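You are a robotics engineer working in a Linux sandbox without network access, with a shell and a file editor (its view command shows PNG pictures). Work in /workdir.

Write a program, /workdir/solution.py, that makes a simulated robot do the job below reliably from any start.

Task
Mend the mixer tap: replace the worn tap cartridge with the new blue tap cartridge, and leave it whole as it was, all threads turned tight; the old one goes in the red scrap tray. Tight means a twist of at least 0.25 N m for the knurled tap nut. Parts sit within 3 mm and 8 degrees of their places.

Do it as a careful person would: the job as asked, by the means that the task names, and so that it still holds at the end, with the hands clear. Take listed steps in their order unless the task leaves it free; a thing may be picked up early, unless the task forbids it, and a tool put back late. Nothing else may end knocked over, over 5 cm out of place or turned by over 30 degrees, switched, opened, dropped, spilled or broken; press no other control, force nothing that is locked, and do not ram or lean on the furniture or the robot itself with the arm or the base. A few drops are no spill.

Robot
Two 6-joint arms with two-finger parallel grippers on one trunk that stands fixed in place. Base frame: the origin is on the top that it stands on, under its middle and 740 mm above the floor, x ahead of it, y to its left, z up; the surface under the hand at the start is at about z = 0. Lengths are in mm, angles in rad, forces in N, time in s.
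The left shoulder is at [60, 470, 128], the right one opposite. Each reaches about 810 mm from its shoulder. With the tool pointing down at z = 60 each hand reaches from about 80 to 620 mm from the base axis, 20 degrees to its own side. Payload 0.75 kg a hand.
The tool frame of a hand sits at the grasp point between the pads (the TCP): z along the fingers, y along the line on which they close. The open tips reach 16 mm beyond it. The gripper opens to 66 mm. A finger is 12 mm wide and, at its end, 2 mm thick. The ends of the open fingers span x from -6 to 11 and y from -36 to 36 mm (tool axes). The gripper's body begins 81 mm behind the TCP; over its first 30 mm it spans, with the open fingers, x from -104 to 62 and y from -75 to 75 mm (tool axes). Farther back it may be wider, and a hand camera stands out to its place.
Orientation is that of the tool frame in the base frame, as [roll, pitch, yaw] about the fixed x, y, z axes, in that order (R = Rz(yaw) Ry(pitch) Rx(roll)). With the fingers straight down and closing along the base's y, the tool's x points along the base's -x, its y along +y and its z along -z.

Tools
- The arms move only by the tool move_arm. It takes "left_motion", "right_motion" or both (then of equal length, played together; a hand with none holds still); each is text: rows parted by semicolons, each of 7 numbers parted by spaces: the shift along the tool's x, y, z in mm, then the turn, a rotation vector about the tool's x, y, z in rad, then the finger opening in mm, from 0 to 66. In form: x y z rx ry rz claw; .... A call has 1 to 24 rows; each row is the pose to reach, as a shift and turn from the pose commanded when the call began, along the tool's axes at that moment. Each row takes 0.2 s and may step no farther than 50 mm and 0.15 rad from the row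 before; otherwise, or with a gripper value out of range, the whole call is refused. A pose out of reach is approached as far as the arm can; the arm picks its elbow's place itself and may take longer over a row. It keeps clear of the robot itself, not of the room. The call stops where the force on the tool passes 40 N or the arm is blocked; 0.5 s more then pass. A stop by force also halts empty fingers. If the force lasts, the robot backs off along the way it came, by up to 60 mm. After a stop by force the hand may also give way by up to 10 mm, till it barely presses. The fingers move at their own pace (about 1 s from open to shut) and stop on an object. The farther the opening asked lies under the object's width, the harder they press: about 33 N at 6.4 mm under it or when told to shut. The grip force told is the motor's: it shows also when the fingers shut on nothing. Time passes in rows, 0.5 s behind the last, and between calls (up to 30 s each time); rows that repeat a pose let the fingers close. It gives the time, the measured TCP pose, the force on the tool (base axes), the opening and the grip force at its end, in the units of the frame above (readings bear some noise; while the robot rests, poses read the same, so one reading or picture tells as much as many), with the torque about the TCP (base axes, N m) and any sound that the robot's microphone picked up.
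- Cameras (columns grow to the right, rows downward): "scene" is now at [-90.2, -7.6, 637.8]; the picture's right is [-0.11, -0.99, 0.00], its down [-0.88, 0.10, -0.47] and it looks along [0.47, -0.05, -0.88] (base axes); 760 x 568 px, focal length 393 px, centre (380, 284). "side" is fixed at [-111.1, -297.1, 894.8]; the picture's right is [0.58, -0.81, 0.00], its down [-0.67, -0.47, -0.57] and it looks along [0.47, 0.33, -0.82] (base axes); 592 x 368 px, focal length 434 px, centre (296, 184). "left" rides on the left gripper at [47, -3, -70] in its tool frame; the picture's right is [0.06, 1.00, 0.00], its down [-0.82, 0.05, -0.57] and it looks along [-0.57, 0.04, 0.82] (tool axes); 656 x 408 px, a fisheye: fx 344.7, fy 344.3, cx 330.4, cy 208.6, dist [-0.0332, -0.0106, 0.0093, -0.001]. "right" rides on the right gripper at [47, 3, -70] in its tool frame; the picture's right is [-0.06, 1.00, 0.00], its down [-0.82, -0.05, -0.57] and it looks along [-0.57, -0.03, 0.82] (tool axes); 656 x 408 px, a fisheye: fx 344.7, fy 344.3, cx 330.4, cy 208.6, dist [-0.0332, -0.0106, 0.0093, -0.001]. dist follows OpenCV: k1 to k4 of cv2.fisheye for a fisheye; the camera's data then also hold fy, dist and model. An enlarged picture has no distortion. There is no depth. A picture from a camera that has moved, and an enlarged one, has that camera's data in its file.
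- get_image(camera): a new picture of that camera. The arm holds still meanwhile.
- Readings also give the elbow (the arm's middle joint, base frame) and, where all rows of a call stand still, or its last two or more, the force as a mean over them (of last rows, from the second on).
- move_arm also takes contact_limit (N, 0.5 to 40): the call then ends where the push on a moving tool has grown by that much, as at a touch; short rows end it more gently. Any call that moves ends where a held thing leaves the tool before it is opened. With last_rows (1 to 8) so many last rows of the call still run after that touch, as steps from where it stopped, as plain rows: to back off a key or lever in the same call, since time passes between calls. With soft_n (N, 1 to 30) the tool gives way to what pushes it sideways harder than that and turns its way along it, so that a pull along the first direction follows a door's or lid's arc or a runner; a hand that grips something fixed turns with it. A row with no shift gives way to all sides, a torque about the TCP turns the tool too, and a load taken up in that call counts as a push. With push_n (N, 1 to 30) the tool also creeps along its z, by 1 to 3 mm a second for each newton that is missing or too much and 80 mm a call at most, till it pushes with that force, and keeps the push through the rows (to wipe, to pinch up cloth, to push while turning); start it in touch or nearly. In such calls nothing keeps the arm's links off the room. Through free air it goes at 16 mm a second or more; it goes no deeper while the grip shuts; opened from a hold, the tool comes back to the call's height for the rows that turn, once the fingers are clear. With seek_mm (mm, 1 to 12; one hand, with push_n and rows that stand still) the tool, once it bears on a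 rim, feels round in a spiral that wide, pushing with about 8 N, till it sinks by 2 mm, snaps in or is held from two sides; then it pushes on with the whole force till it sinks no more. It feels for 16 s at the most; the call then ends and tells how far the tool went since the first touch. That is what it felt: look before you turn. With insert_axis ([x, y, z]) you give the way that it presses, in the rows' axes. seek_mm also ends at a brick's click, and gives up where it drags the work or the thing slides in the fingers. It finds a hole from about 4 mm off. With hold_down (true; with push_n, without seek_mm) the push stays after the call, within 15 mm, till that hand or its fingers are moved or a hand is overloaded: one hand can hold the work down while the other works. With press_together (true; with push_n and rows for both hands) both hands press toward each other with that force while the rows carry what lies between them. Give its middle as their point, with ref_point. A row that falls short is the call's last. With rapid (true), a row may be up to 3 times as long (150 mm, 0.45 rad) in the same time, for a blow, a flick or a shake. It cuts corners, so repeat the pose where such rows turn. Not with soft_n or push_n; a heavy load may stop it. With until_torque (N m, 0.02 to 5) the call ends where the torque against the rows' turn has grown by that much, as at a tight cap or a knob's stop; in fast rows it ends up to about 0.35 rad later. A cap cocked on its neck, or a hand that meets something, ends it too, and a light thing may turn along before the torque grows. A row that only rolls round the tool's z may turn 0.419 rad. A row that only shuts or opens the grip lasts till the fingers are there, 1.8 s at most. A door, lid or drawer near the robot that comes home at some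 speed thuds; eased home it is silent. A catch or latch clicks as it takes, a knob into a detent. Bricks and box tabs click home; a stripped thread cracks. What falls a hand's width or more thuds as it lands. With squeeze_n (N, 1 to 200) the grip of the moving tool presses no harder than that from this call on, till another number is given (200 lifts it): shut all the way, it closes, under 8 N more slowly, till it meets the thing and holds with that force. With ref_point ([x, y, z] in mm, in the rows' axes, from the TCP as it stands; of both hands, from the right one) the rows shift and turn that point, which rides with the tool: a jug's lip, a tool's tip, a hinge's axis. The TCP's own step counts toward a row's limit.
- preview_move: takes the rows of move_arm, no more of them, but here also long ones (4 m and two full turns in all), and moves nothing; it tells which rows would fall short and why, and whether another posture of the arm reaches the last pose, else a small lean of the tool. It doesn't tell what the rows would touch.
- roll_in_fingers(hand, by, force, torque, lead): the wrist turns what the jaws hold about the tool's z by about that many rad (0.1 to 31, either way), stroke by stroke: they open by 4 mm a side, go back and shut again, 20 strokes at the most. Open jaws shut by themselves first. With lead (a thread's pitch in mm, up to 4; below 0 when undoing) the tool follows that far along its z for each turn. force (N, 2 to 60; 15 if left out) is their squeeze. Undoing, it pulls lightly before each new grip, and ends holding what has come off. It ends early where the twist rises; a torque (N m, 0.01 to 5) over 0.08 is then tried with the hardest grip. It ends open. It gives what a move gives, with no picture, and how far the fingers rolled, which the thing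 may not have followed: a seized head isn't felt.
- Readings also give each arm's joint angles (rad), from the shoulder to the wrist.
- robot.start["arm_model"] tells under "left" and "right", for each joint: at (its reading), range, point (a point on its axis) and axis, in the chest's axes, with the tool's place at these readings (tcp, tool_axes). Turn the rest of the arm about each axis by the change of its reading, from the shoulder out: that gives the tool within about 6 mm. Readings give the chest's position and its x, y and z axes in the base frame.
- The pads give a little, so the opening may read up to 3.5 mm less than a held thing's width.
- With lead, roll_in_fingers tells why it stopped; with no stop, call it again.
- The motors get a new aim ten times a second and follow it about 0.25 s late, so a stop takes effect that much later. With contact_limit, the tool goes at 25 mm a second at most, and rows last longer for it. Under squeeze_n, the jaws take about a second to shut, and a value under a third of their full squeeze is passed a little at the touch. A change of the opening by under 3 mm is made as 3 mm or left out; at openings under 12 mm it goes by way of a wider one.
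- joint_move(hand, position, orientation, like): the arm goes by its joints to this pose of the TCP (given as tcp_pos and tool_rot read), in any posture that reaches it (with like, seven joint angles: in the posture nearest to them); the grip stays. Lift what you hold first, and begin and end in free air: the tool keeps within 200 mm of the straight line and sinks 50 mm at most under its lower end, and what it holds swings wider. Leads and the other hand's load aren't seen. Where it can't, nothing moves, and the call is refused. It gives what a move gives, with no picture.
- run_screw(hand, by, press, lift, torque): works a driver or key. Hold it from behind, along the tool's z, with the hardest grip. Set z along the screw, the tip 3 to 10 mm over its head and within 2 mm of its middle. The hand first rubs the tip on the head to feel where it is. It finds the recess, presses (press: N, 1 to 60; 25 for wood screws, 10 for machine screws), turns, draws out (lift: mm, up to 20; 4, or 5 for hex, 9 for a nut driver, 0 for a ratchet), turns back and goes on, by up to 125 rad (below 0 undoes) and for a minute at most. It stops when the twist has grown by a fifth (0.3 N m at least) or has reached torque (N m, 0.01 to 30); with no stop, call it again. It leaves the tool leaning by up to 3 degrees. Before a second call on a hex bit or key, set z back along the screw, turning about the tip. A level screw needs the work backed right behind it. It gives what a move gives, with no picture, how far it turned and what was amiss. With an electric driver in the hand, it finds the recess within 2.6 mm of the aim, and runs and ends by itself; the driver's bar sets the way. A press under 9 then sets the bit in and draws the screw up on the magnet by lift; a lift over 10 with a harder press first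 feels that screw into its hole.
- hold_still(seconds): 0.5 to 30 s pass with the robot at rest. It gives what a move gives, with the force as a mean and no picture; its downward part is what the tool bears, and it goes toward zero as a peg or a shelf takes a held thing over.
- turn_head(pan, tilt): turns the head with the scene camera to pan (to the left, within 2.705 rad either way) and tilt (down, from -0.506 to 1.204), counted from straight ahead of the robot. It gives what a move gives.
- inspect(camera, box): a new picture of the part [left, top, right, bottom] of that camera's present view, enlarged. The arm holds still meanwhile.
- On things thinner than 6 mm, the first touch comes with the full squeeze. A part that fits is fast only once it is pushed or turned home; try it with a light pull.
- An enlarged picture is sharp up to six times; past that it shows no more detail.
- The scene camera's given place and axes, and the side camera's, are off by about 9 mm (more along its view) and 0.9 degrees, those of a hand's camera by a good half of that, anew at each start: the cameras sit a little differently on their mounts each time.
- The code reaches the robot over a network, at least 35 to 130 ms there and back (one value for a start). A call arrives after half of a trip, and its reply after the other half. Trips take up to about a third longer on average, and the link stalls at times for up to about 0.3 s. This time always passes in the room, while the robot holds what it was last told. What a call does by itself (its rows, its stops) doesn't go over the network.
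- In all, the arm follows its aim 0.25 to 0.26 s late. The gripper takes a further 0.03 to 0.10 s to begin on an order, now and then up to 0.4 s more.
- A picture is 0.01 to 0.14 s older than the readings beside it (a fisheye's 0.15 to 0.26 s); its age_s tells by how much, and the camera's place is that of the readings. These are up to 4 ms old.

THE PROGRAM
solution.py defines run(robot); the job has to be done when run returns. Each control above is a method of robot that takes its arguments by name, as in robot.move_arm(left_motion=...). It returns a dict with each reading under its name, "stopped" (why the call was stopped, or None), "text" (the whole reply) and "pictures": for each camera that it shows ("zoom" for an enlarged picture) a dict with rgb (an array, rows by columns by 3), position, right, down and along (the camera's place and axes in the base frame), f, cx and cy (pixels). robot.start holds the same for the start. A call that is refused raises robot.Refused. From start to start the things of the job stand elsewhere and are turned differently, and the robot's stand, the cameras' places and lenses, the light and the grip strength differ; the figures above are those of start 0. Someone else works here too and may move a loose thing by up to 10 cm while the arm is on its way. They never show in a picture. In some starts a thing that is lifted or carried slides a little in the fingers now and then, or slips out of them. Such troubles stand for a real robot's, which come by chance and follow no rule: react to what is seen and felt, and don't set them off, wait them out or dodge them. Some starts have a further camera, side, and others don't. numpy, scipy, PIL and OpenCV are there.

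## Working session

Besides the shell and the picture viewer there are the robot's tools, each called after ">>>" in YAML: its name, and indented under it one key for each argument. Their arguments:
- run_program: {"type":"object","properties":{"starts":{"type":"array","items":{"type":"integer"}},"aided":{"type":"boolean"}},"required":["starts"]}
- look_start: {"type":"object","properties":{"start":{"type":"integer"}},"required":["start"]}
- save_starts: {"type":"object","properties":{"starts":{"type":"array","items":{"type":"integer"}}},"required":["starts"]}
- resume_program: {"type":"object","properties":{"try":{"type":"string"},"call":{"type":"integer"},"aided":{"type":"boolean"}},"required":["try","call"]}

Start 0 reads:
time: 0.0
left_tcp_pos: [300.7, 469.8, 325.0]
left_tool_rot: [3.14, -0.01, -3.141]
left_wrist_force: [0.3, -0.1, 0.0]
left_wrist_torque: [0.0, 0.01, 0.0]
left_grip_width: 66.1
left_grip_force: 0.1
left_joint angles: [0.003, -0.333, 0.0, 1.588, -0.003, 1.899, 0.002]
left_elbow: [18.1, 469.9, 431.2]
right_tcp_pos: [337.8, -325.5, 316.0]
right_tool_rot: [-3.138, -0.012, 3.141]
right_wrist_force: [0.3, 0.5, -0.5]
right_wrist_torque: [-0.04, 0.01, -0.05]
right_grip_width: 66.1
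right_grip_force: 0.0
right_joint angles: [0.476, -0.106, 0.0, 1.398, 0.003, 1.864, 0.476]
right_elbow: [84.1, -458.1, 432.9]
chest position: [0.1, 0.1, 127.9]
chest axes: [[1.0, 0.0, 0.0], [0.0, 1.0, 0.0], [0.0, 0.0, 1.0]]
head pan, tilt: [-0.108, 1.084]
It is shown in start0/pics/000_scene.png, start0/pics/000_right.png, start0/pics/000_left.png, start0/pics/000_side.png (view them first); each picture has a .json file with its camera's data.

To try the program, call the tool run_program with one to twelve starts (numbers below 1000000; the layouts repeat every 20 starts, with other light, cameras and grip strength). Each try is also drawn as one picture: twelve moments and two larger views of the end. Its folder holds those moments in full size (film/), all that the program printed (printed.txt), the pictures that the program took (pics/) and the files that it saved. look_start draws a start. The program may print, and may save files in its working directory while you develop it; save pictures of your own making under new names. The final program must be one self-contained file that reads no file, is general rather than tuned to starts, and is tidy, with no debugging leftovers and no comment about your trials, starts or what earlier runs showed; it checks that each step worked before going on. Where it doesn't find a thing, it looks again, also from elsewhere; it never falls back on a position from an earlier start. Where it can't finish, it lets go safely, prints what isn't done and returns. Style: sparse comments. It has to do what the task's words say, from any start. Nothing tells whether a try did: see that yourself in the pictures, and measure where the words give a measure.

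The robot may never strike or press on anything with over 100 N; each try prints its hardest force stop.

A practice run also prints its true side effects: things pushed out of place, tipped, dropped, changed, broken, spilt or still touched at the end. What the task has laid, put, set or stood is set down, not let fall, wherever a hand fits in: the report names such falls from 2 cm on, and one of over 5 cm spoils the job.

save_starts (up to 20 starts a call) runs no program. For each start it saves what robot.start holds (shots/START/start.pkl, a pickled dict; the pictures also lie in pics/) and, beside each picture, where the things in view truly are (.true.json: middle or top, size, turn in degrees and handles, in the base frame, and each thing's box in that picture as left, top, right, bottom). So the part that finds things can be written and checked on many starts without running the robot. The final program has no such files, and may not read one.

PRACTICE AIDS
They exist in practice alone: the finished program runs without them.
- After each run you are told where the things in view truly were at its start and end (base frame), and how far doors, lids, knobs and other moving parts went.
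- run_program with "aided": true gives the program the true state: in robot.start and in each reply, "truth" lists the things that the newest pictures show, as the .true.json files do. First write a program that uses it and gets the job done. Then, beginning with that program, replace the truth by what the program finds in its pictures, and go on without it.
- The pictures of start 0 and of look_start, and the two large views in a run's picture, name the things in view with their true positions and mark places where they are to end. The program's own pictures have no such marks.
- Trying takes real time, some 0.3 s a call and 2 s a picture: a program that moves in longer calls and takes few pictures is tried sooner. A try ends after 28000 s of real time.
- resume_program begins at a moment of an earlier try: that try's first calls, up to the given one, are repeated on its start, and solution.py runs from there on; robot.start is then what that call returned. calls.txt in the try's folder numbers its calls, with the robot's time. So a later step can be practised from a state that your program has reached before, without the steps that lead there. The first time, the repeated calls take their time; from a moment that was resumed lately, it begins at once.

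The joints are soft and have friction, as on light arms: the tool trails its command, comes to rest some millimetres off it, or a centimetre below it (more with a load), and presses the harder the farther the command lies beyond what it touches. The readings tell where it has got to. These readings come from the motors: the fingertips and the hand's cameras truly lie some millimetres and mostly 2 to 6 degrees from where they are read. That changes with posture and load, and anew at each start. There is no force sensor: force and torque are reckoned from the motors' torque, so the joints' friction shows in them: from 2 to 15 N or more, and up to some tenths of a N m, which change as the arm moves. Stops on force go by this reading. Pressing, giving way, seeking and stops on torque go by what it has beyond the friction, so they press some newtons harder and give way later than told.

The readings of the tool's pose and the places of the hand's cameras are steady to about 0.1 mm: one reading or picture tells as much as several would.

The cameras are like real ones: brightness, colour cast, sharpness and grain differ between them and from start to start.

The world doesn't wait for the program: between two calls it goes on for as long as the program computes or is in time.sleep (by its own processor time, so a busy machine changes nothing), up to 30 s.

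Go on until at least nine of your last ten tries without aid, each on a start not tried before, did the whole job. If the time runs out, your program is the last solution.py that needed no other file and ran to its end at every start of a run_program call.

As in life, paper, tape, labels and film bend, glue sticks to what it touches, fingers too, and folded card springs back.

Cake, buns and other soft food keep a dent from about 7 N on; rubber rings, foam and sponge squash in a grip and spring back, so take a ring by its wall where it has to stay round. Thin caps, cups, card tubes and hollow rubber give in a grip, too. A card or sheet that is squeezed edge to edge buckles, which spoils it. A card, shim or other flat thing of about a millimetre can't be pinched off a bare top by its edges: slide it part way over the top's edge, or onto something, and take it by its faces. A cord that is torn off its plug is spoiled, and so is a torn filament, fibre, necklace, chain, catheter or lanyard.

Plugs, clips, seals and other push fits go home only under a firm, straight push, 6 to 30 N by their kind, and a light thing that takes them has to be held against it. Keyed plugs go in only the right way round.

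```bash
cd /workdir; ls -laR . | head -50; for f in start0/pics/*.json; do echo $f; cat $f; echo; done; nproc; free -g; python3 -c "import cv2, numpy, scipy; print(cv2.__version__, numpy.__version__, scipy.__version__)"
```

```text
.:
total 16
drwxr-xr-x  4 agent agent 4096 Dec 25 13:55 .
drwxr-xr-x 22 root  root  4096 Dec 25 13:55 ..
drwxr-xr-x  2 agent agent 4096 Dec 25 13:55 pics
drwxr-xr-x  3 agent agent 4096 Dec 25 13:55 start0

./pics:
total 8
drwxr-xr-x 2 agent agent 4096 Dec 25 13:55 .
drwxr-xr-x 4 agent agent 4096 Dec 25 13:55 ..

./start0:
total 12
drwxr-xr-x 3 agent agent 4096 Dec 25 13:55 .
drwxr-xr-x 4 agent agent 4096 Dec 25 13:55 ..
drwxr-xr-x 2 agent agent 4096 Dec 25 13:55 pics

./start0/pics:
total 1644
drwxr-xr-x 2 agent agent   4096 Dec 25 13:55 .
drwxr-xr-x 3 agent agent   4096 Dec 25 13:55 ..
-rw-r--r-- 1 agent agent    270 Jan  1  1970 000_left.json
-rw-r--r-- 1 agent agent 351183 Jan  1  1970 000_left.png
-rw-r--r-- 1 agent agent    275 Jan  1  1970 000_right.json
-rw-r--r-- 1 agent agent 304177 Jan  1  1970 000_right.png
-rw-r--r-- 1 agent agent    194 Jan  1  1970 000_scene.json
-rw-r--r-- 1 agent agent 660257 Jan  1  1970 000_scene.png
-rw-r--r-- 1 agent agent    194 Jan  1  1970 000_side.json
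-rw-r--r-- 1 agent agent 332900 Jan  1  1970 000_side.png
start0/pics/000_left.json
{"position": [254.7, 466.1, 394.9], "right": [-0.0598, 0.9982, 0.0045], "down": [0.823, 0.0468, 0.566], "along": [0.5648, 0.0375, -0.8244], "f": 344.7, "cx": 330.4, "cy": 208.6, "fy": 344.3, "dist": [-0.0332, -0.0106, 0.0093, -0.001], "model": "fisheye", "age_s": 0.175}
start0/pics/000_right.json
{"position": [291.9, -321.8, 385.9], "right": [0.0595, 0.9982, -0.0024], "down": [0.8241, -0.0478, 0.5644], "along": [0.5632, -0.0355, -0.8255], "f": 344.7, "cx": 330.4, "cy": 208.6, "fy": 344.3, "dist": [-0.0332, -0.0106, 0.0093, -0.001], "model": "fisheye", "age_s": 0.228}
start0/pics/000_scene.json
{"position": [-90.2, -7.6, 637.8], "right": [-0.1086, -0.9941, 0.0], "down": [-0.8786, 0.0959, -0.4678], "along": [0.465, -0.0508, -0.8838], "f": 392.6, "cx": 380.0, "cy": 284.0, "age_s": 0.035}
start0/pics/000_side.json
{"position": [-111.1, -297.1, 894.8], "right": [0.58, -0.8146, 0.0], "down": [-0.6668, -0.4747, -0.5745], "along": [0.468, 0.3332, -0.8185], "f": 434.3, "cx": 296.0, "cy": 184.0, "age_s": 0.091}
2
               total        used        free      shared  buff/cache   available
Mem:               3           0           3           0           0           3
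Swap:              0           0           0
4.12.0 2.3.5 1.16.1
```

View /workdir/start0/pics/000_scene.png

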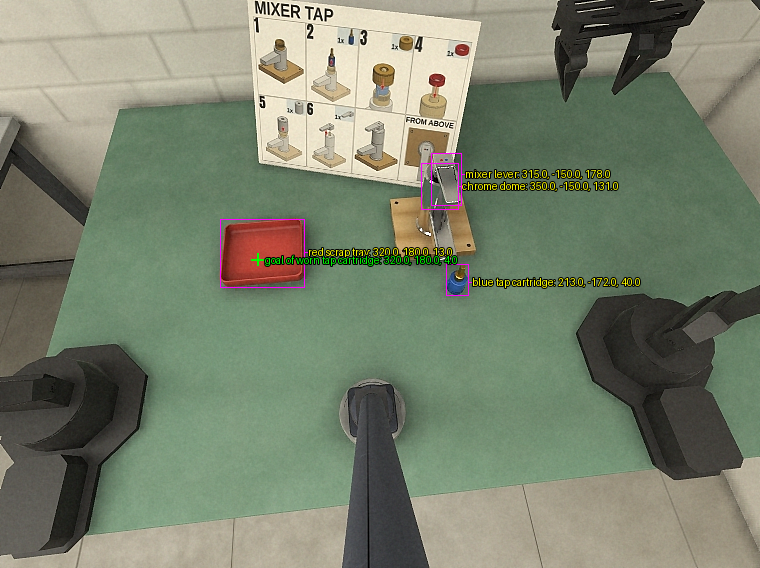

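View /workdir/start0/pics/000_right.png

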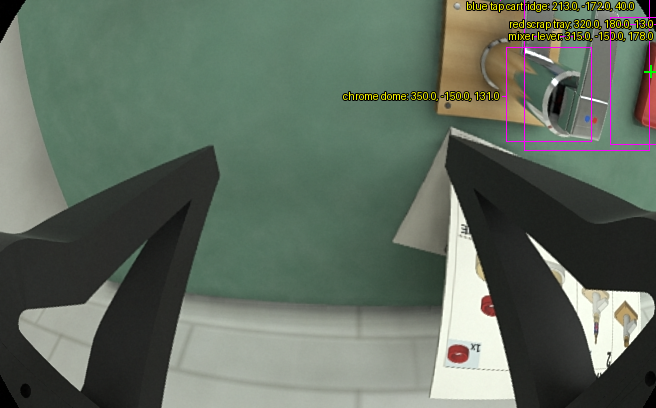

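View /workdir/start0/pics/000_left.png

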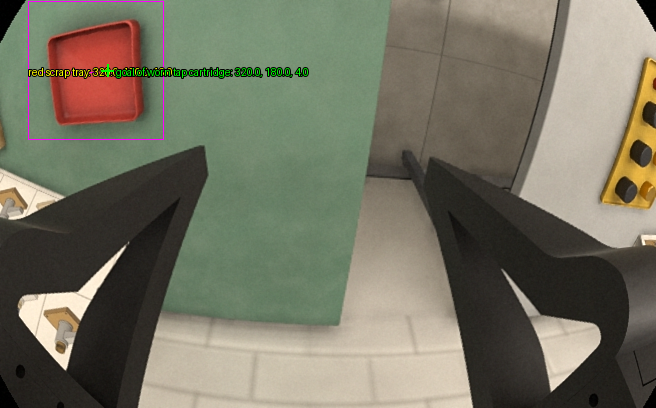

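View /workdir/start0/pics/000_side.png

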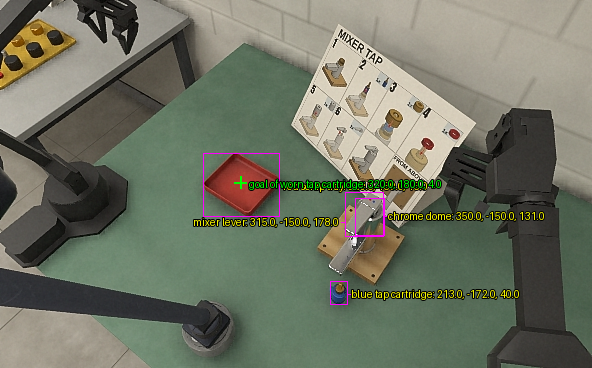

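>>> save_starts:
  starts: [0,1,2,3,4,5,6,7,8,9,10,11,12,13,14,15,16,17,18,19]

```text
shots/0: start.pkl, pics/000_scene.true.json, pics/000_right.true.json, pics/000_left.true.json, pics/000_side.true.json
shots/1: start.pkl, pics/000_scene.true.json, pics/000_right.true.json, pics/000_left.true.json, pics/000_side.true.json
shots/2: start.pkl, pics/000_scene.true.json, pics/000_right.true.json, pics/000_left.true.json, pics/000_side.true.json
shots/3: start.pkl, pics/000_scene.true.json, pics/000_right.true.json, pics/000_left.true.json, pics/000_side.true.json
shots/4: start.pkl, pics/000_scene.true.json, pics/000_right.true.json, pics/000_left.true.json, pics/000_side.true.json
shots/5: start.pkl, pics/000_scene.true.json, pics/000_right.true.json, pics/000_left.true.json, pics/000_side.true.json
shots/6: start.pkl, pics/000_scene.true.json, pics/000_right.true.json, pics/000_left.true.json, pics/000_side.true.json
shots/7: start.pkl, pics/000_scene.true.json, pics/000_right.true.json, pics/000_left.true.json, pics/000_side.true.json
shots/8: start.pkl, pics/000_scene.true.json, pics/000_right.true.json, pics/000_left.true.json, pics/000_side.true.json
shots/9: start.pkl, pics/000_scene.true.json, pics/000_right.true.json, pics/000_left.true.json, pics/000_side.true.json
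shots/10: start.pkl, pics/000_scene.true.json, pics/000_right.true.json, pics/000_left.true.json, pics/000_side.true.json
shots/11: start.pkl, pics/000_scene.true.json, pics/000_right.true.json, pics/000_left.true.json, pics/000_side.true.json
shots/12: start.pkl, pics/000_scene.true.json, pics/000_right.true.json, pics/000_left.true.json, pics/000_side.true.json
shots/13: start.pkl, pics/000_scene.true.json, pics/000_right.true.json, pics/000_left.true.json, pics/000_side.true.json
shots/14: start.pkl, pics/000_scene.true.json, pics/000_right.true.json, pics/000_left.true.json, pics/000_side.true.json
shots/15: start.pkl, pics/000_scene.true.json, pics/000_right.true.json, pics/000_left.true.json, pics/000_side.true.json
shots/16: start.pkl, pics/000_scene.true.json, pics/000_right.true.json, pics/000_left.true.json, pics/000_side.true.json
shots/17: start.pkl, pics/000_scene.true.json, pics/000_right.true.json, pics/000_left.true.json, pics/000_side.true.json
shots/18: start.pkl, pics/000_scene.true.json, pics/000_right.true.json, pics/000_left.true.json, pics/000_side.true.json
shots/19: start.pkl, pics/000_scene.true.json, pics/000_right.true.json, pics/000_left.true.json, pics/000_side.true.json
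```

```bash
cd /workdir; cat > solution.py <<'EOF'
def run(robot):
    print({k: v for k, v in robot.start.items() if k not in ("pictures",)})
    for box in ([240,0,490,190],[245,10,365,100],[355,20,480,120],[250,90,365,180],[350,100,470,190],[380,140,500,270],[430,255,485,305]):
        r = robot.inspect(camera="scene", box=box)
        print(r["text"])
    r = robot.inspect(camera="side", box=[310,180,420,310])
    r = robot.inspect(camera="right", box=[430,0,656,160])
EOF
```

```text
(no output)
```

>>> run_program:
  starts: [0]
  aided: true

```text
start 0: the program ran to its end; ended at 1 s after 9 calls; force stops 0; side effects: none; picture: runs/002_start0/film.png
truly, at the start (base frame, mm): blue tap cartridge middle [213.0, -172.0, 40.0], turned -172.0 degrees; chrome dome middle [350.0, -150.0, 131.0], turned -90.0 degrees; mixer lever middle [315.0, -150.0, 178.0], turned -90.0 degrees; red scrap tray top [320.0, 180.0, 4.0], turned -90.0 degrees; red scrap tray middle [320.0, 180.0, 13.0], turned -90.0 degrees
truly, at the end (base frame, mm): blue tap cartridge middle [213.0, -172.0, 40.0], turned -172.0 degrees; chrome dome middle [350.0, -150.0, 131.0], turned -90.0 degrees; mixer lever middle [315.0, -150.0, 178.0], turned -90.0 degrees; red scrap tray top [320.0, 180.0, 4.0], turned -90.0 degrees; red scrap tray middle [320.0, 180.0, 13.0], turned -90.0 degrees
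'name': 'blue tap cartridge', 'centre': [213.0, -172.0, 40.0], 'size': [31.0, 35.0, 80.0], 'yaw': -172.0, 'tilt': 0, 'foot_top_z': [0.0, 80.0]}, {'name': 'chrome dome', 'centre': [350.0, -150.0, 131.0], 'size': [55.0, 55.0, 61.0], 'yaw': -90.0, 'tilt': 0, 'foot_top_z': [100.0, 161.0]}, {'name': 'mixer lever', 'centre': [315.0, -150.0, 178.0], 'size': [32.0, 101.0, 21.0], 'yaw': -90.0, 'tilt': 0, 'foot_top_z': [167.0, 188.0]}, {'name': 'red scrap tray', 'top': [320.0, 180.0, 4.0], 'size': [144.0, 124.0], 'yaw': -90.0}, {'name': 'red scrap tray', 'centre': [320.0, 180.0, 13.0], 'size': [150.0, 130.0, 25.0], 'yaw': -90.0, 'tilt': 0, 'foot_top_z': [0.0, 25.0]}], 'arm_model': {'left': {'at': [0.00297, -0.33353, 0.0, 1.58755, -0.00262, 1.89944, 0.00157], 'range': [[-3.05433, 3.05433], [-1.81514, 1.22173], [0.0, 0.0], [0.03491, 3.10669], [-3.05433, 3.05433], [-1.8326, 2.19911], [-3.05433, 3.05433]], 'point': [[60.0, 470.0, -48.0], [60.0, 470.0, 0.0], [60.0, 470.0, 0.0], [18.0, 470.1, 303.0], [208.1, 469.6, 365.3], [303.1, 469.3, 396.5], [301.9, 469.5, 291.7]], 'axis': [[0.0, 0.0, -1.0], [0.003, 1.0, 0.0], [0.0, 0.0, 0.0], [0.003, 1.0, 0.0], [-0.9502, 0.0028, -0.3116], [0.0022, 1.0, 0.0025], [0.0118, -0.0025, 0.9999]], 'slides': [False, False, False, False, False, False, False], 'tcp': [300.8, 469.8, 196.8], 'tool_axes': [[-0.9999, -0.0003, 0.011], [-0.0002, 1.0, 0.0025], [-0.011, 0.0025, -0.9999]]}, 'right': {'at': [0.47735, -0.10699, 0.0, 1.39783, 0.00384, 1.86366, 0.47717], 'range': [[-3.05433, 3.05433], [-1.81514, 1.22173], [0.0, 0.0], [0.03491, 3.10669], [-3.05433, 3.05433], [-1.8326, 2.19911], [-3.05433, 3.05433]], 'point': [[60.0, -470.0, -48.0], [60.0, -470.0, 0.0], [60.0, -470.0, 0.0], [84.1, -457.5, 304.7], [254.9, -369.2, 359.9], [340.2, -325.1, 387.6], [338.9, -325.4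, 282.8]], 'axis': [[0.0, 0.0, 1.0], [-0.4594, 0.8882, 0.0], [0.0, 0.0, 0.0], [-0.4594, 0.8882, 0.0], [0.8537, 0.4415, 0.2763], [-0.4603, 0.8878, 0.0036], [-0.0131, -0.0027, -0.9999]], 'slides': [False, False, False, False, False, False, False], 'tcp': [337.7, -325.6, 187.9], 'tool_axes': [[-0.9999, -0.0004, 0.0123], [-0.0004, 1.0, -0.0027], [-0.0123, -0.0027, -0.9999]]}}}
2.99 times; it has an f, cx and cy of its own
6.31 times; it has an f, cx and cy of its own
5.68 times; it has an f, cx and cy of its own
6.31 times; it has an f, cx and cy of its own
6.31 times; it has an f, cx and cy of its own
4.37 times; it has an f, cx and cy of its own
11.36 times; it has an f, cx and cy of its own
```

```bash
cd /workdir; ls -R runs/002_start0; head -c 2500 runs/002_start0/printed.txt; cat runs/002_start0/calls.txt; for i in $(seq 0 19); do python3 - <<EOF
import json,pickle
d=json.load(open('shots/$i/pics/000_scene.true.json'))
s=pickle.load(open('shots/$i/start.pkl','rb'))
if $i==0: print(d); print(s.keys())
print($i, list(s['pictures'].keys()))
EOF
done
```

```text
runs/002_start0:
calls.txt
film
film.png
pics
printed.txt
solution.py

runs/002_start0/film:
00_0s.png
01_0s.png
02_0s.png
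03_0s.png
04_0s.png
05_0s.png
06_1s.png
07_1s.png
08_1s.png
09_1s.png
10_1s.png
11_1s.png

runs/002_start0/pics:
000_left.json
000_left.png
000_right.json
000_right.png
000_scene.json
000_scene.png
000_side.json
000_side.png
001_zoom.json
001_zoom.png
002_zoom.json
002_zoom.png
003_zoom.json
003_zoom.png
004_zoom.json
004_zoom.png
005_zoom.json
005_zoom.png
006_zoom.json
006_zoom.png
007_zoom.json
007_zoom.png
008_zoom.json
008_zoom.png
009_zoom.json
009_zoom.png
{'stopped': None, 'text': 'time: 0.0\nleft_tcp_pos: [300.7, 469.8, 325.0]\nleft_tool_rot: [3.14, -0.01, -3.141]\nleft_wrist_force: [0.3, -0.1, 0.0]\nleft_wrist_torque: [0.0, 0.01, 0.0]\nleft_grip_width: 66.1\nleft_grip_force: 0.1\nleft_joint angles: [0.003, -0.333, 0.0, 1.588, -0.003, 1.899, 0.002]\nleft_elbow: [18.1, 469.9, 431.2]\nright_tcp_pos: [337.8, -325.5, 316.0]\nright_tool_rot: [-3.138, -0.012, 3.141]\nright_wrist_force: [0.3, 0.5, -0.5]\nright_wrist_torque: [-0.04, 0.01, -0.05]\nright_grip_width: 66.1\nright_grip_force: 0.0\nright_joint angles: [0.476, -0.106, 0.0, 1.398, 0.003, 1.864, 0.476]\nright_elbow: [84.1, -458.1, 432.9]\nchest position: [0.1, 0.1, 127.9]\nchest axes: [[1.0, 0.0, 0.0], [0.0, 1.0, 0.0], [0.0, 0.0, 1.0]]\nhead pan, tilt: [-0.108, 1.084]', 'time': 0.0, 'left_tcp_pos': [300.7, 469.8, 325.0], 'left_tool_rot': [3.14, -0.01, -3.141], 'left_wrist_force': [0.3, -0.1, 0.0], 'left_wrist_torque': [0.0, 0.01, 0.0], 'left_grip_width': 66.1, 'left_grip_force': 0.1, 'left_joint angles': [0.003, -0.333, 0.0, 1.588, -0.003, 1.899, 0.002], 'left_elbow': [18.1, 469.9, 431.2], 'right_tcp_pos': [337.8, -325.5, 316.0], 'right_tool_rot': [-3.138, -0.012, 3.141], 'right_wrist_force': [0.3, 0.5, -0.5], 'right_wrist_torque': [-0.04, 0.01, -0.05], 'right_grip_width': 66.1, 'right_grip_force': 0.0, 'right_joint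 angles': [0.476, -0.106, 0.0, 1.398, 0.003, 1.864, 0.476], 'right_elbow': [84.1, -458.1, 432.9], 'chest position': [0.1, 0.1, 127.9], 'chest axes': [[1.0, 0.0, 0.0], [0.0, 1.0, 0.0], [0.0, 0.0, 1.0]], 'head pan, tilt': [-0.108, 1.084], 'truth': [{'name': 'blue tap cartridge', 'centre': [213.0, -172.0, 40.0], 'size': [31.0, 35.0, 80.0], 'yaw': -172.0, 'tilt': 0, 'foot_top_z': [0.0, 80.0]}, {'name': 'chrome dome', 'centre': [350.0, -150.0, 131.0], 'size': [55.0, 55.0, 61.0], 'yaw': -90.0, 'tilt': 0, 'foot_top_z': [100.0, 161.0]}, {'name': 'mixer lever', 'centre': [315.0, -150.0, 178.0], 'size': [32.0, 101.0, 21.0], 'yaw': -90.0, 'tilt': 0, 'foot_top_z': [167.0, 188.0]}, {'name': 'red scrap tray', 'top': [320.0, 180.0, 4.0], 'size': [144.0, 124.0], 'yaw': -90.0}, {'name': 'red scrap tray', 'centre': [320.0, 180.0, 13.0], 'size': [150.0, 130.0, 25.0], 'yaw': -90.0, 'tilt': 0, 'foot_top_z': [0.0, 25.0]}], 'arm_model': {'left': {'at': [0.00297, -0.33353, 0.0, 1.58755, -0.00262, 1.89944, 0.00157], 'range': [[-3.05433, 3.05433], [-1.81514, 1.22173], [0.0, 0.0], [0.03491, 3.10669], [-3.05433, 3.05433], [-1.8326, 2.19911], [-3.05433, 3.05433]], 'point': 1 0.1 s inspect
2 0.1 s inspect
3 0.2 s inspect
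4 0.3 s inspect
5 0.3 s inspect
6 0.4 s inspect
7 0.5 s inspect
8 0.5 s inspect
9 0.6 s inspect
{'time_s': 0.0, 'things': [{'name': 'blue tap cartridge', 'centre': [213.0, -172.0, 40.0], 'size': [31.0, 35.0, 80.0], 'yaw': -172.0, 'tilt': 0, 'foot_top_z': [0.0, 80.0], 'box': [446, 264, 468, 295]}, {'name': 'chrome dome', 'centre': [350.0, -150.0, 131.0], 'size': [55.0, 55.0, 61.0], 'yaw': -90.0, 'tilt': 0, 'foot_top_z': [100.0, 161.0], 'box': [421, 163, 458, 209]}, {'name': 'mixer lever', 'centre': [315.0, -150.0, 178.0], 'size': [32.0, 101.0, 21.0], 'yaw': -90.0, 'tilt': 0, 'foot_top_z': [167.0, 188.0], 'box': [431, 153, 461, 205]}, {'name': 'red scrap tray', 'top': [320.0, 180.0, 4.0], 'size': [144.0, 124.0], 'yaw': -90.0}, {'name': 'red scrap tray', 'centre': [320.0, 180.0, 13.0], 'size': [150.0, 130.0, 25.0], 'yaw': -90.0, 'tilt': 0, 'foot_top_z': [0.0, 25.0], 'box': [220, 219, 304, 287]}]}
dict_keys(['stopped', 'text', 'time', 'left_tcp_pos', 'left_tool_rot', 'left_wrist_force', 'left_wrist_torque', 'left_grip_width', 'left_grip_force', 'left_joint angles', 'left_elbow', 'right_tcp_pos', 'right_tool_rot', 'right_wrist_force', 'right_wrist_torque', 'right_grip_width', 'right_grip_force', 'right_joint angles', 'right_elbow', 'chest position', 'chest axes', 'head pan, tilt', 'pictures', 'arm_model'])
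0 ['scene', 'right', 'left', 'side']
1 ['scene', 'right', 'left', 'side']
2 ['scene', 'right', 'left', 'side']
3 ['scene', 'right', 'left', 'side']
4 ['scene', 'right', 'left', 'side']
5 ['scene', 'right', 'left', 'side']
6 ['scene', 'right', 'left', 'side']
7 ['scene', 'right', 'left', 'side']
8 ['scene', 'right', 'left', 'side']
9 ['scene', 'right', 'left', 'side']
10 ['scene', 'right', 'left', 'side']
11 ['scene', 'right', 'left', 'side']
12 ['scene', 'right', 'left', 'side']
13 ['scene', 'right', 'left', 'side']
14 ['scene', 'right', 'left', 'side']
15 ['scene', 'right', 'left', 'side']
16 ['scene', 'right', 'left', 'side']
17 ['scene', 'right', 'left', 'side']
18 ['scene', 'right', 'left', 'side']
19 ['scene', 'right', 'left', 'side']
```

View /workdir/runs/002_start0/pics/001_zoom.png

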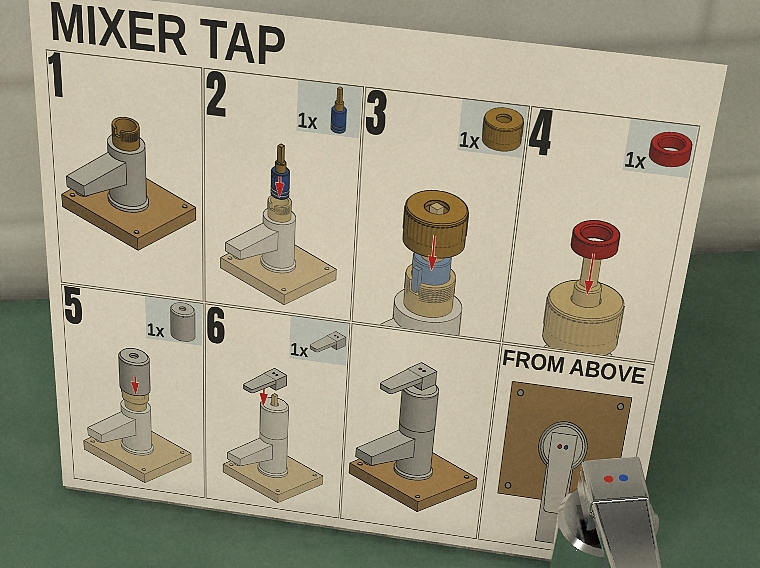

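View /workdir/runs/002_start0/pics/002_zoom.png

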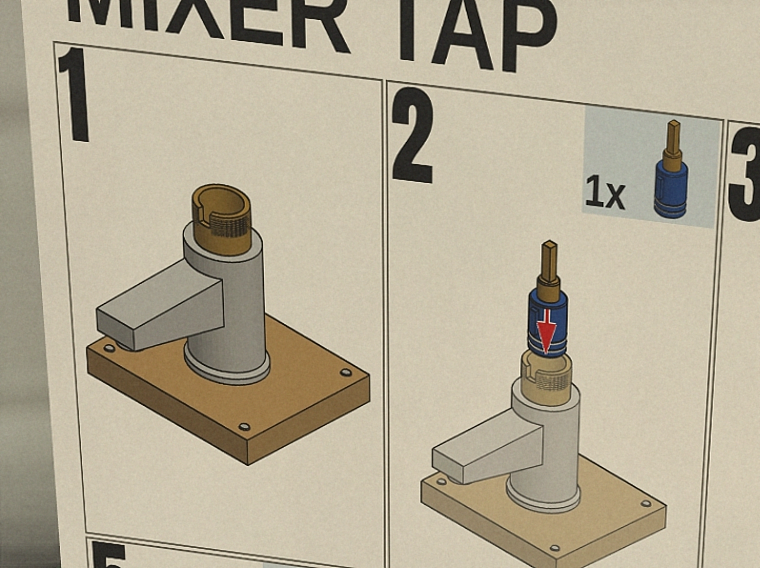

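View /workdir/runs/002_start0/pics/003_zoom.png

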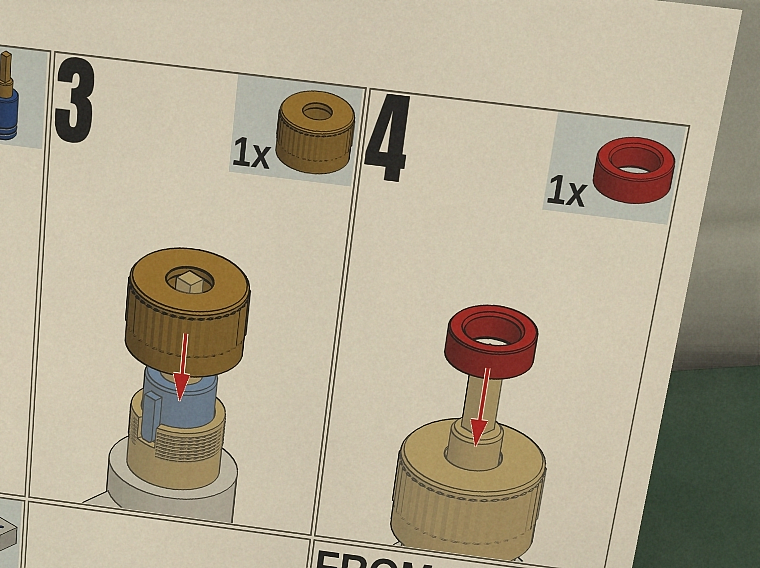

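View /workdir/runs/002_start0/pics/004_zoom.png

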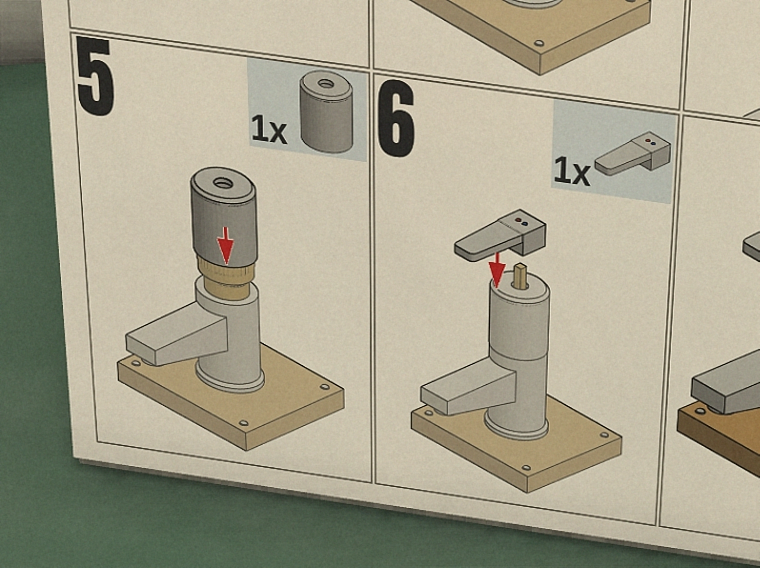

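View /workdir/runs/002_start0/pics/006_zoom.png

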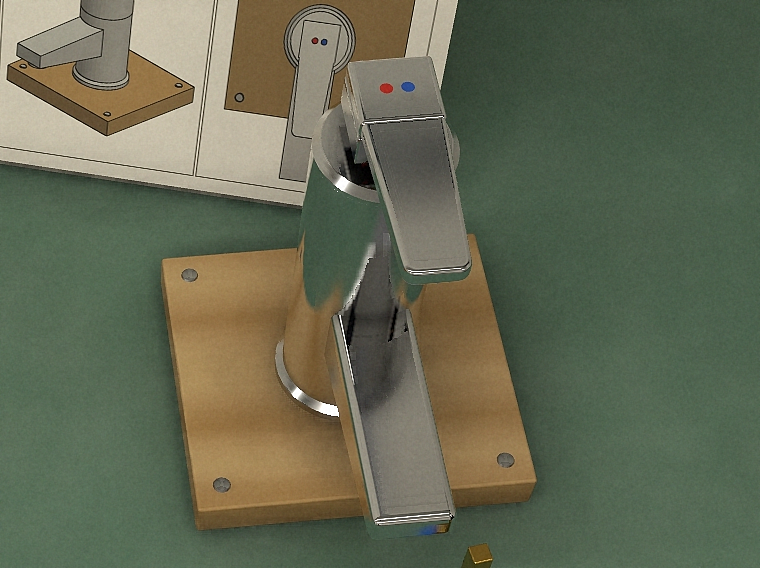

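View /workdir/runs/002_start0/pics/007_zoom.png

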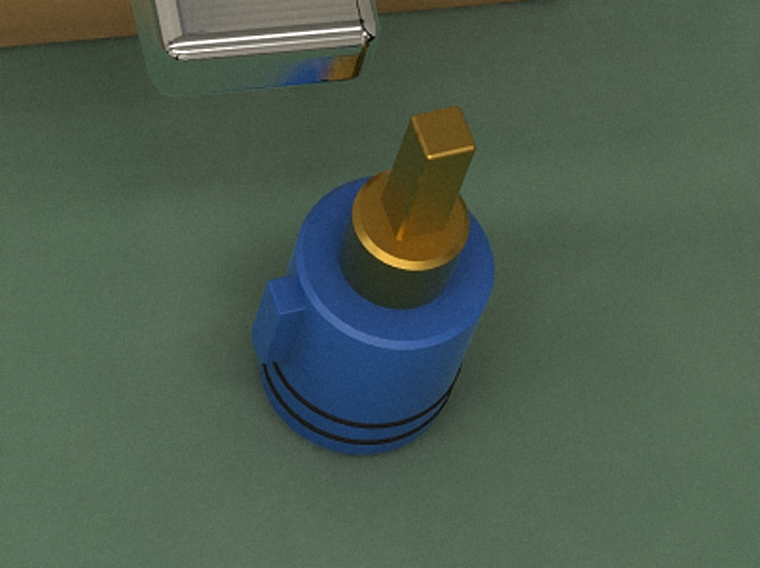

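View /workdir/runs/002_start0/pics/008_zoom.png

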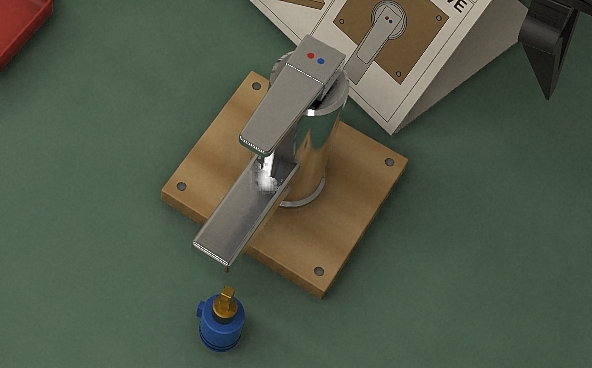

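View /workdir/runs/002_start0/pics/009_zoom.png

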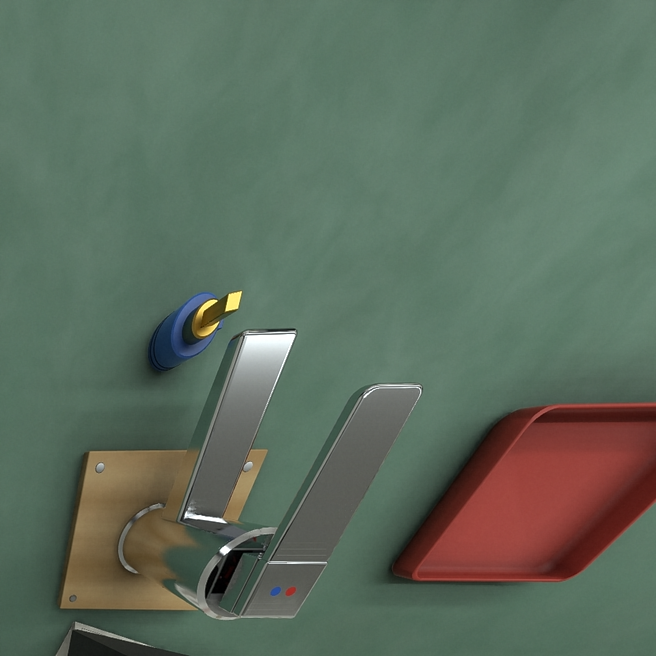

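```bash
cd /workdir; python3 - <<'EOF'
import json,pickle,cv2,numpy as np
ims=[]
for i in range(20):
    d=json.load(open(f'shots/{i}/pics/000_scene.true.json'))
    s=pickle.load(open(f'shots/{i}/start.pkl','rb'))
    print(i, s['left_tcp_pos'], s['right_tcp_pos'], s['head pan, tilt'], s['chest position'], s['pictures']['scene']['position'], s['pictures']['scene']['f'])
    for t in d['things']:
        if 'centre' in t: print('    ',t['name'],t['centre'],t['size'],t['yaw'],t['foot_top_z'])
    ims.append(cv2.resize(s['pictures']['scene']['rgb'][:,:,::-1],(456,341),interpolation=cv2.INTER_AREA))
cv2.imwrite('pics/all_a.png',np.vstack([np.hstack(ims[i*4:i*4+4]) for i in range(5)]))
EOF
```

```text
0 [300.7, 469.8, 325.0] [337.8, -325.5, 316.0] [-0.108, 1.084] [0.1, 0.1, 127.9] [-90.2  -7.6 637.8] 392.6
     blue tap cartridge [213.0, -172.0, 40.0] [31.0, 35.0, 80.0] -172.0 [0.0, 80.0]
     chrome dome [350.0, -150.0, 131.0] [55.0, 55.0, 61.0] -90.0 [100.0, 161.0]
     mixer lever [315.0, -150.0, 178.0] [32.0, 101.0, 21.0] -90.0 [167.0, 188.0]
     red scrap tray [320.0, 180.0, 13.0] [150.0, 130.0, 25.0] -90.0 [0.0, 25.0]
1 [300.3, 470.5, 325.1] [282.0, -212.3, 315.8] [0.176, 1.114] [0.0, -0.0, 128.0] [-93.3  11.8 635.8] 333.0
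     blue tap cartridge [260.0, -246.0, 40.0] [31.0, 35.0, 80.0] 42.0 [0.0, 80.0]
     chrome dome [300.0, -100.0, 131.0] [55.0, 55.0, 61.0] -90.0 [100.0, 161.0]
     mixer lever [266.0, -100.0, 178.0] [32.0, 101.0, 21.0] -90.0 [167.0, 188.0]
     mixer tap leaflet [497.0, 7.0, 133.0] [420.0, 193.0, 265.0] -94.0 [0.0, 265.0]
     red scrap tray [270.0, 230.0, 13.0] [150.0, 130.0, 25.0] -90.0 [0.0, 25.0]
2 [300.4, 470.4, 324.8] [284.8, -306.4, 315.9] [0.274, 1.201] [0.0, 0.0, 128.1] [-101.7   16.3  630.3] 332.4
     blue tap cartridge [174.0, -222.0, 40.0] [31.0, 35.0, 80.0] 169.0 [0.0, 80.0]
     chrome dome [200.0, -100.0, 131.0] [55.0, 55.0, 61.0] -90.0 [100.0, 161.0]
     mixer lever [166.0, -100.0, 178.0] [32.0, 101.0, 21.0] -90.0 [167.0, 188.0]
     mixer tap leaflet [433.0, -46.0, 133.0] [420.0, 193.0, 265.0] -93.0 [0.0, 265.0]
     red scrap tray [170.0, 230.0, 13.0] [150.0, 130.0, 25.0] -90.0 [0.0, 25.0]
3 [279.8, 71.2, 314.4] [299.8, -187.1, 315.0] [-0.042, 1.19] [0.1, -0.1, 127.9] [-97.5  -2.6 627.8] 386.4
     blue tap cartridge [104.0, -254.0, 40.0] [31.0, 35.0, 80.0] -64.0 [0.0, 80.0]
     chrome dome [250.0, -50.0, 131.0] [55.0, 55.0, 61.0] -90.0 [100.0, 161.0]
     mixer lever [216.0, -50.0, 178.0] [32.0, 101.0, 21.0] -90.0 [167.0, 188.0]
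     mixer tap leaflet [471.0, -128.0, 133.0] [420.0, 193.0, 265.0] -103.0 [0.0, 265.0]
     red scrap tray [220.0, 280.0, 13.0] [150.0, 130.0, 25.0] -90.0 [0.0, 25.0]
4 [275.5, 86.4, 314.5] [292.4, -198.9, 315.3] [-0.211, 1.107] [0.0, 0.0, 128.1] [-93.1 -14.4 636.4] 290.4
     blue tap cartridge [119.0, -328.0, 40.0] [31.0, 35.0, 80.0] -171.0 [0.0, 80.0]
     chrome dome [250.0, -50.0, 131.0] [55.0, 55.0, 61.0] -90.0 [100.0, 161.0]
     mixer lever [215.0, -50.0, 178.0] [32.0, 101.0, 21.0] -90.0 [167.0, 188.0]
     mixer tap leaflet [470.0, 3.0, 133.0] [420.0, 193.0, 265.0] -88.0 [0.0, 265.0]
     red scrap tray [220.0, 280.0, 13.0] [150.0, 130.0, 25.0] -90.0 [0.0, 25.0]
5 [300.8, 470.1, 324.9] [309.5, -281.0, 315.7] [-0.117, 1.173] [0.1, -0.1, 128.0] [-97.5  -7.4 632. ] 339.3
     blue tap cartridge [127.0, -115.0, 40.0] [31.0, 35.0, 80.0] 137.0 [0.0, 80.0]
     chrome dome [250.0, -150.0, 131.0] [55.0, 55.0, 61.0] -90.0 [100.0, 161.0]
     mixer lever [215.0, -150.0, 178.0] [32.0, 101.0, 21.0] -90.0 [167.0, 188.0]
     mixer tap leaflet [474.0, -280.0, 133.0] [420.0, 193.0, 265.0] -100.0 [0.0, 265.0]
     red scrap tray [220.0, 180.0, 13.0] [150.0, 130.0, 25.0] -90.0 [0.0, 25.0]
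6 [300.7, 469.8, 325.3] [308.1, -282.3, 315.5] [0.188, 0.969] [-0.0, -0.0, 128.0] [-82.6  14.7 646.5] 366.4
     blue tap cartridge [178.0, -224.0, 40.0] [31.0, 35.0, 80.0] -26.0 [0.0, 80.0]
     chrome dome [200.0, -100.0, 131.0] [55.0, 55.0, 61.0] -90.0 [100.0, 161.0]
     mixer lever [166.0, -100.0, 178.0] [32.0, 101.0, 21.0] -90.0 [167.0, 188.0]
     mixer tap leaflet [428.0, -59.0, 133.0] [420.0, 193.0, 265.0] -83.0 [0.0, 265.0]
     red scrap tray [170.0, 230.0, 13.0] [150.0, 130.0, 25.0] -90.0 [0.0, 25.0]
7 [300.8, 469.9, 325.0] [307.9, -283.1, 315.8] [-0.159, 1.007] [-0.0, 0.0, 128.1] [-84.8 -12.  643.5] 374.2
     blue tap cartridge [55.0, -275.0, 40.0] [31.0, 35.0, 80.0] -77.0 [0.0, 80.0]
     chrome dome [200.0, -100.0, 131.0] [55.0, 55.0, 61.0] -90.0 [100.0, 161.0]
     mixer lever [165.0, -100.0, 178.0] [32.0, 101.0, 21.0] -90.0 [167.0, 188.0]
     mixer tap leaflet [422.0, 11.0, 133.0] [420.0, 193.0, 265.0] -72.0 [0.0, 265.0]
     red scrap tray [170.0, 230.0, 13.0] [150.0, 130.0, 25.0] -90.0 [0.0, 25.0]
8 [278.6, 76.3, 314.5] [282.9, -212.2, 315.9] [0.098, 0.883] [-0.1, -0.1, 128.1] [-75.9   8.2 653.5] 370.1
     blue tap cartridge [232.0, -306.0, 40.0] [31.0, 35.0, 80.0] -105.0 [0.0, 80.0]
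     chrome dome [250.0, -50.0, 131.0] [55.0, 55.0, 61.0] -90.0 [100.0, 161.0]
     mixer lever [216.0, -50.0, 178.0] [32.0, 101.0, 21.0] -90.0 [167.0, 188.0]
     mixer tap leaflet [511.0, -173.0, 133.0] [420.0, 193.0, 265.0] -95.0 [0.0, 265.0]
     red scrap tray [220.0, 280.0, 13.0] [150.0, 130.0, 25.0] -90.0 [0.0, 25.0]
9 [268.4, 108.0, 314.9] [264.9, -115.3, 315.1] [0.154, 1.04] [-0.1, 0.1, 128.1] [-87.3  11.3 641. ] 391.8
     blue tap cartridge [240.0, -188.0, 40.0] [31.0, 35.0, 80.0] 80.0 [0.0, 80.0]
     chrome dome [250.0, -50.0, 131.0] [55.0, 55.0, 61.0] -90.0 [100.0, 161.0]
     mixer lever [216.0, -50.0, 178.0] [32.0, 101.0, 21.0] -90.0 [167.0, 188.0]
     mixer tap leaflet [496.0, 47.0, 133.0] [420.0, 193.0, 265.0] -109.0 [0.0, 265.0]
     red scrap tray [220.0, 280.0, 13.0] [150.0, 130.0, 25.0] -90.0 [0.0, 25.0]
10 [300.7, 470.6, 343.5] [310.2, -281.0, 347.4] [-0.25, 1.122] [0.0, -0.0, 128.1] [-95.  -16.6 635.3] 318.9
     blue tap cartridge [117.0, -248.0, 40.0] [31.0, 35.0, 80.0] 154.0 [0.0, 80.0]
     chrome dome [200.0, -100.0, 131.0] [55.0, 55.0, 61.0] -90.0 [100.0, 161.0]
     mixer lever [165.0, -100.0, 178.0] [32.0, 101.0, 21.0] -90.0 [167.0, 188.0]
     mixer tap leaflet [422.0, -60.0, 133.0] [420.0, 193.0, 265.0] -100.0 [0.0, 265.0]
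     red scrap tray [170.0, 230.0, 13.0] [150.0, 130.0, 25.0] -90.0 [0.0, 25.0]
11 [275.9, 85.8, 315.0] [297.9, -190.1, 315.4] [-0.002, 1.037] [-0.1, 0.0, 127.8] [-8.620e+01 -2.000e-01  6.412e+02] 290.6
     blue tap cartridge [324.0, -282.0, 40.0] [31.0, 35.0, 80.0] 14.0 [0.0, 80.0]
     chrome dome [250.0, -50.0, 131.0] [55.0, 55.0, 61.0] -90.0 [100.0, 161.0]
     mixer lever [216.0, -50.0, 178.0] [32.0, 101.0, 21.0] -90.0 [167.0, 188.0]
     mixer tap leaflet [529.0, 25.0, 133.0] [420.0, 193.0, 265.0] -83.0 [0.0, 265.0]
     red scrap tray [220.0, 280.0, 13.0] [150.0, 130.0, 25.0] -90.0 [0.0, 25.0]
12 [300.3, 470.6, 324.9] [288.4, -204.5, 315.5] [0.066, 0.916] [-0.0, 0.1, 128.0] [-77.7   5.4 650.7] 339.6
     blue tap cartridge [252.0, -271.0, 40.0] [31.0, 35.0, 80.0] 23.0 [0.0, 80.0]
     chrome dome [250.0, -50.0, 131.0] [55.0, 55.0, 61.0] -90.0 [100.0, 161.0]
     mixer lever [216.0, -50.0, 178.0] [32.0, 101.0, 21.0] -90.0 [167.0, 188.0]
     red scrap tray [220.0, 280.0, 13.0] [150.0, 130.0, 25.0] -90.0 [0.0, 25.0]
     mixer tap leaflet [521.0, 1.0, 133.0] [420.0, 193.0, 265.0] -101.0 [0.0, 265.0]
13 [300.2, 470.7, 324.7] [343.7, -349.5, 316.1] [-0.237, 1.201] [0.2, 0.0, 127.9] [-101.2  -14.3  630.3] 284.4
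     blue tap cartridge [237.0, -238.0, 40.0] [31.0, 35.0, 80.0] 34.0 [0.0, 80.0]
     chrome dome [200.0, -100.0, 131.0] [55.0, 55.0, 61.0] -90.0 [100.0, 161.0]
     mixer lever [166.0, -100.0, 178.0] [32.0, 101.0, 21.0] -90.0 [167.0, 188.0]
     red scrap tray [170.0, 230.0, 13.0] [150.0, 130.0, 25.0] -90.0 [0.0, 25.0]
     mixer tap leaflet [440.0, 20.0, 133.0] [420.0, 193.0, 265.0] -96.0 [0.0, 265.0]
14 [300.4, 470.1, 324.7] [309.3, -281.0, 316.0] [-0.29, 0.801] [0.0, -0.0, 127.9] [-74.3 -25.6 660.6] 285.6
     blue tap cartridge [196.0, -172.0, 40.0] [31.0, 35.0, 80.0] 154.0 [0.0, 80.0]
     chrome dome [350.0, -150.0, 131.0] [55.0, 55.0, 61.0] -90.0 [100.0, 161.0]
     mixer lever [316.0, -150.0, 178.0] [32.0, 101.0, 21.0] -90.0 [167.0, 188.0]
     mixer tap leaflet [571.0, -245.0, 133.0] [420.0, 193.0, 265.0] -88.0 [0.0, 265.0]
     red scrap tray [320.0, 180.0, 13.0] [150.0, 130.0, 25.0] -90.0 [0.0, 25.0]
15 [300.9, 470.2, 325.2] [324.5, -301.1, 315.6] [0.073, 1.121] [0.0, 0.1, 127.9] [-92.8   4.9 635.4] 367.0
     blue tap cartridge [188.0, -230.0, 40.0] [31.0, 35.0, 80.0] 60.0 [0.0, 80.0]
     chrome dome [200.0, -100.0, 131.0] [55.0, 55.0, 61.0] -90.0 [100.0, 161.0]
     mixer lever [165.0, -100.0, 178.0] [32.0, 101.0, 21.0] -90.0 [167.0, 188.0]
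     mixer tap leaflet [465.0, -139.0, 133.0] [420.0, 193.0, 265.0] -98.0 [0.0, 265.0]
     red scrap tray [170.0, 230.0, 13.0] [150.0, 130.0, 25.0] -90.0 [0.0, 25.0]
16 [277.6, 77.6, 314.5] [289.0, -203.6, 315.7] [-0.155, 0.93] [0.3, 0.2, 128.1] [-79.5 -12.6 649.6] 313.5
     blue tap cartridge [110.0, -289.0, 40.0] [31.0, 35.0, 80.0] -81.0 [0.0, 80.0]
     chrome dome [250.0, -50.0, 131.0] [55.0, 55.0, 61.0] -90.0 [100.0, 161.0]
     mixer lever [216.0, -50.0, 178.0] [32.0, 101.0, 21.0] -90.0 [167.0, 188.0]
     mixer tap leaflet [470.0, -55.0, 133.0] [420.0, 193.0, 265.0] -108.0 [0.0, 265.0]
     red scrap tray [220.0, 280.0, 13.0] [150.0, 130.0, 25.0] -90.0 [0.0, 25.0]
17 [300.4, 471.0, 325.5] [255.2, -135.0, 315.1] [0.143, 0.96] [-0.2, 0.1, 128.0] [-81.3  11.3 647.2] 343.4
     blue tap cartridge [221.0, -261.0, 40.0] [31.0, 35.0, 80.0] -63.0 [0.0, 80.0]
     chrome dome [250.0, -50.0, 131.0] [55.0, 55.0, 61.0] -90.0 [100.0, 161.0]
     mixer lever [216.0, -50.0, 178.0] [32.0, 101.0, 21.0] -90.0 [167.0, 188.0]
     mixer tap leaflet [483.0, -84.0, 133.0] [420.0, 193.0, 265.0] -70.0 [0.0, 265.0]
     red scrap tray [220.0, 280.0, 13.0] [150.0, 130.0, 25.0] -90.0 [0.0, 25.0]
18 [275.6, 86.6, 314.4] [286.2, -207.9, 315.5] [0.101, 1.063] [0.0, 0.2, 127.9] [-88.5   7.2 639.4] 385.8
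     blue tap cartridge [243.0, -249.0, 40.0] [31.0, 35.0, 80.0] 22.0 [0.0, 80.0]
     chrome dome [250.0, -50.0, 131.0] [55.0, 55.0, 61.0] -90.0 [100.0, 161.0]
     mixer lever [216.0, -50.0, 178.0] [32.0, 101.0, 21.0] -90.0 [167.0, 188.0]
     red scrap tray [220.0, 280.0, 13.0] [150.0, 130.0, 25.0] -90.0 [0.0, 25.0]
     mixer tap leaflet [548.0, -74.0, 133.0] [420.0, 193.0, 265.0] -87.0 [0.0, 265.0]
19 [300.4, 469.8, 325.1] [295.0, -194.3, 315.2] [0.089, 0.909] [0.0, 0.0, 128.0] [-77.5   7.4 651.3] 290.1
     blue tap cartridge [186.0, -234.0, 40.0] [31.0, 35.0, 80.0] 33.0 [0.0, 80.0]
     chrome dome [250.0, -50.0, 131.0] [55.0, 55.0, 61.0] -90.0 [100.0, 161.0]
     mixer lever [216.0, -50.0, 178.0] [32.0, 101.0, 21.0] -90.0 [167.0, 188.0]
     mixer tap leaflet [503.0, -92.0, 133.0] [420.0, 193.0, 265.0] -84.0 [0.0, 265.0]
     red scrap tray [220.0, 280.0, 13.0] [150.0, 130.0, 25.0] -90.0 [0.0, 25.0]
```

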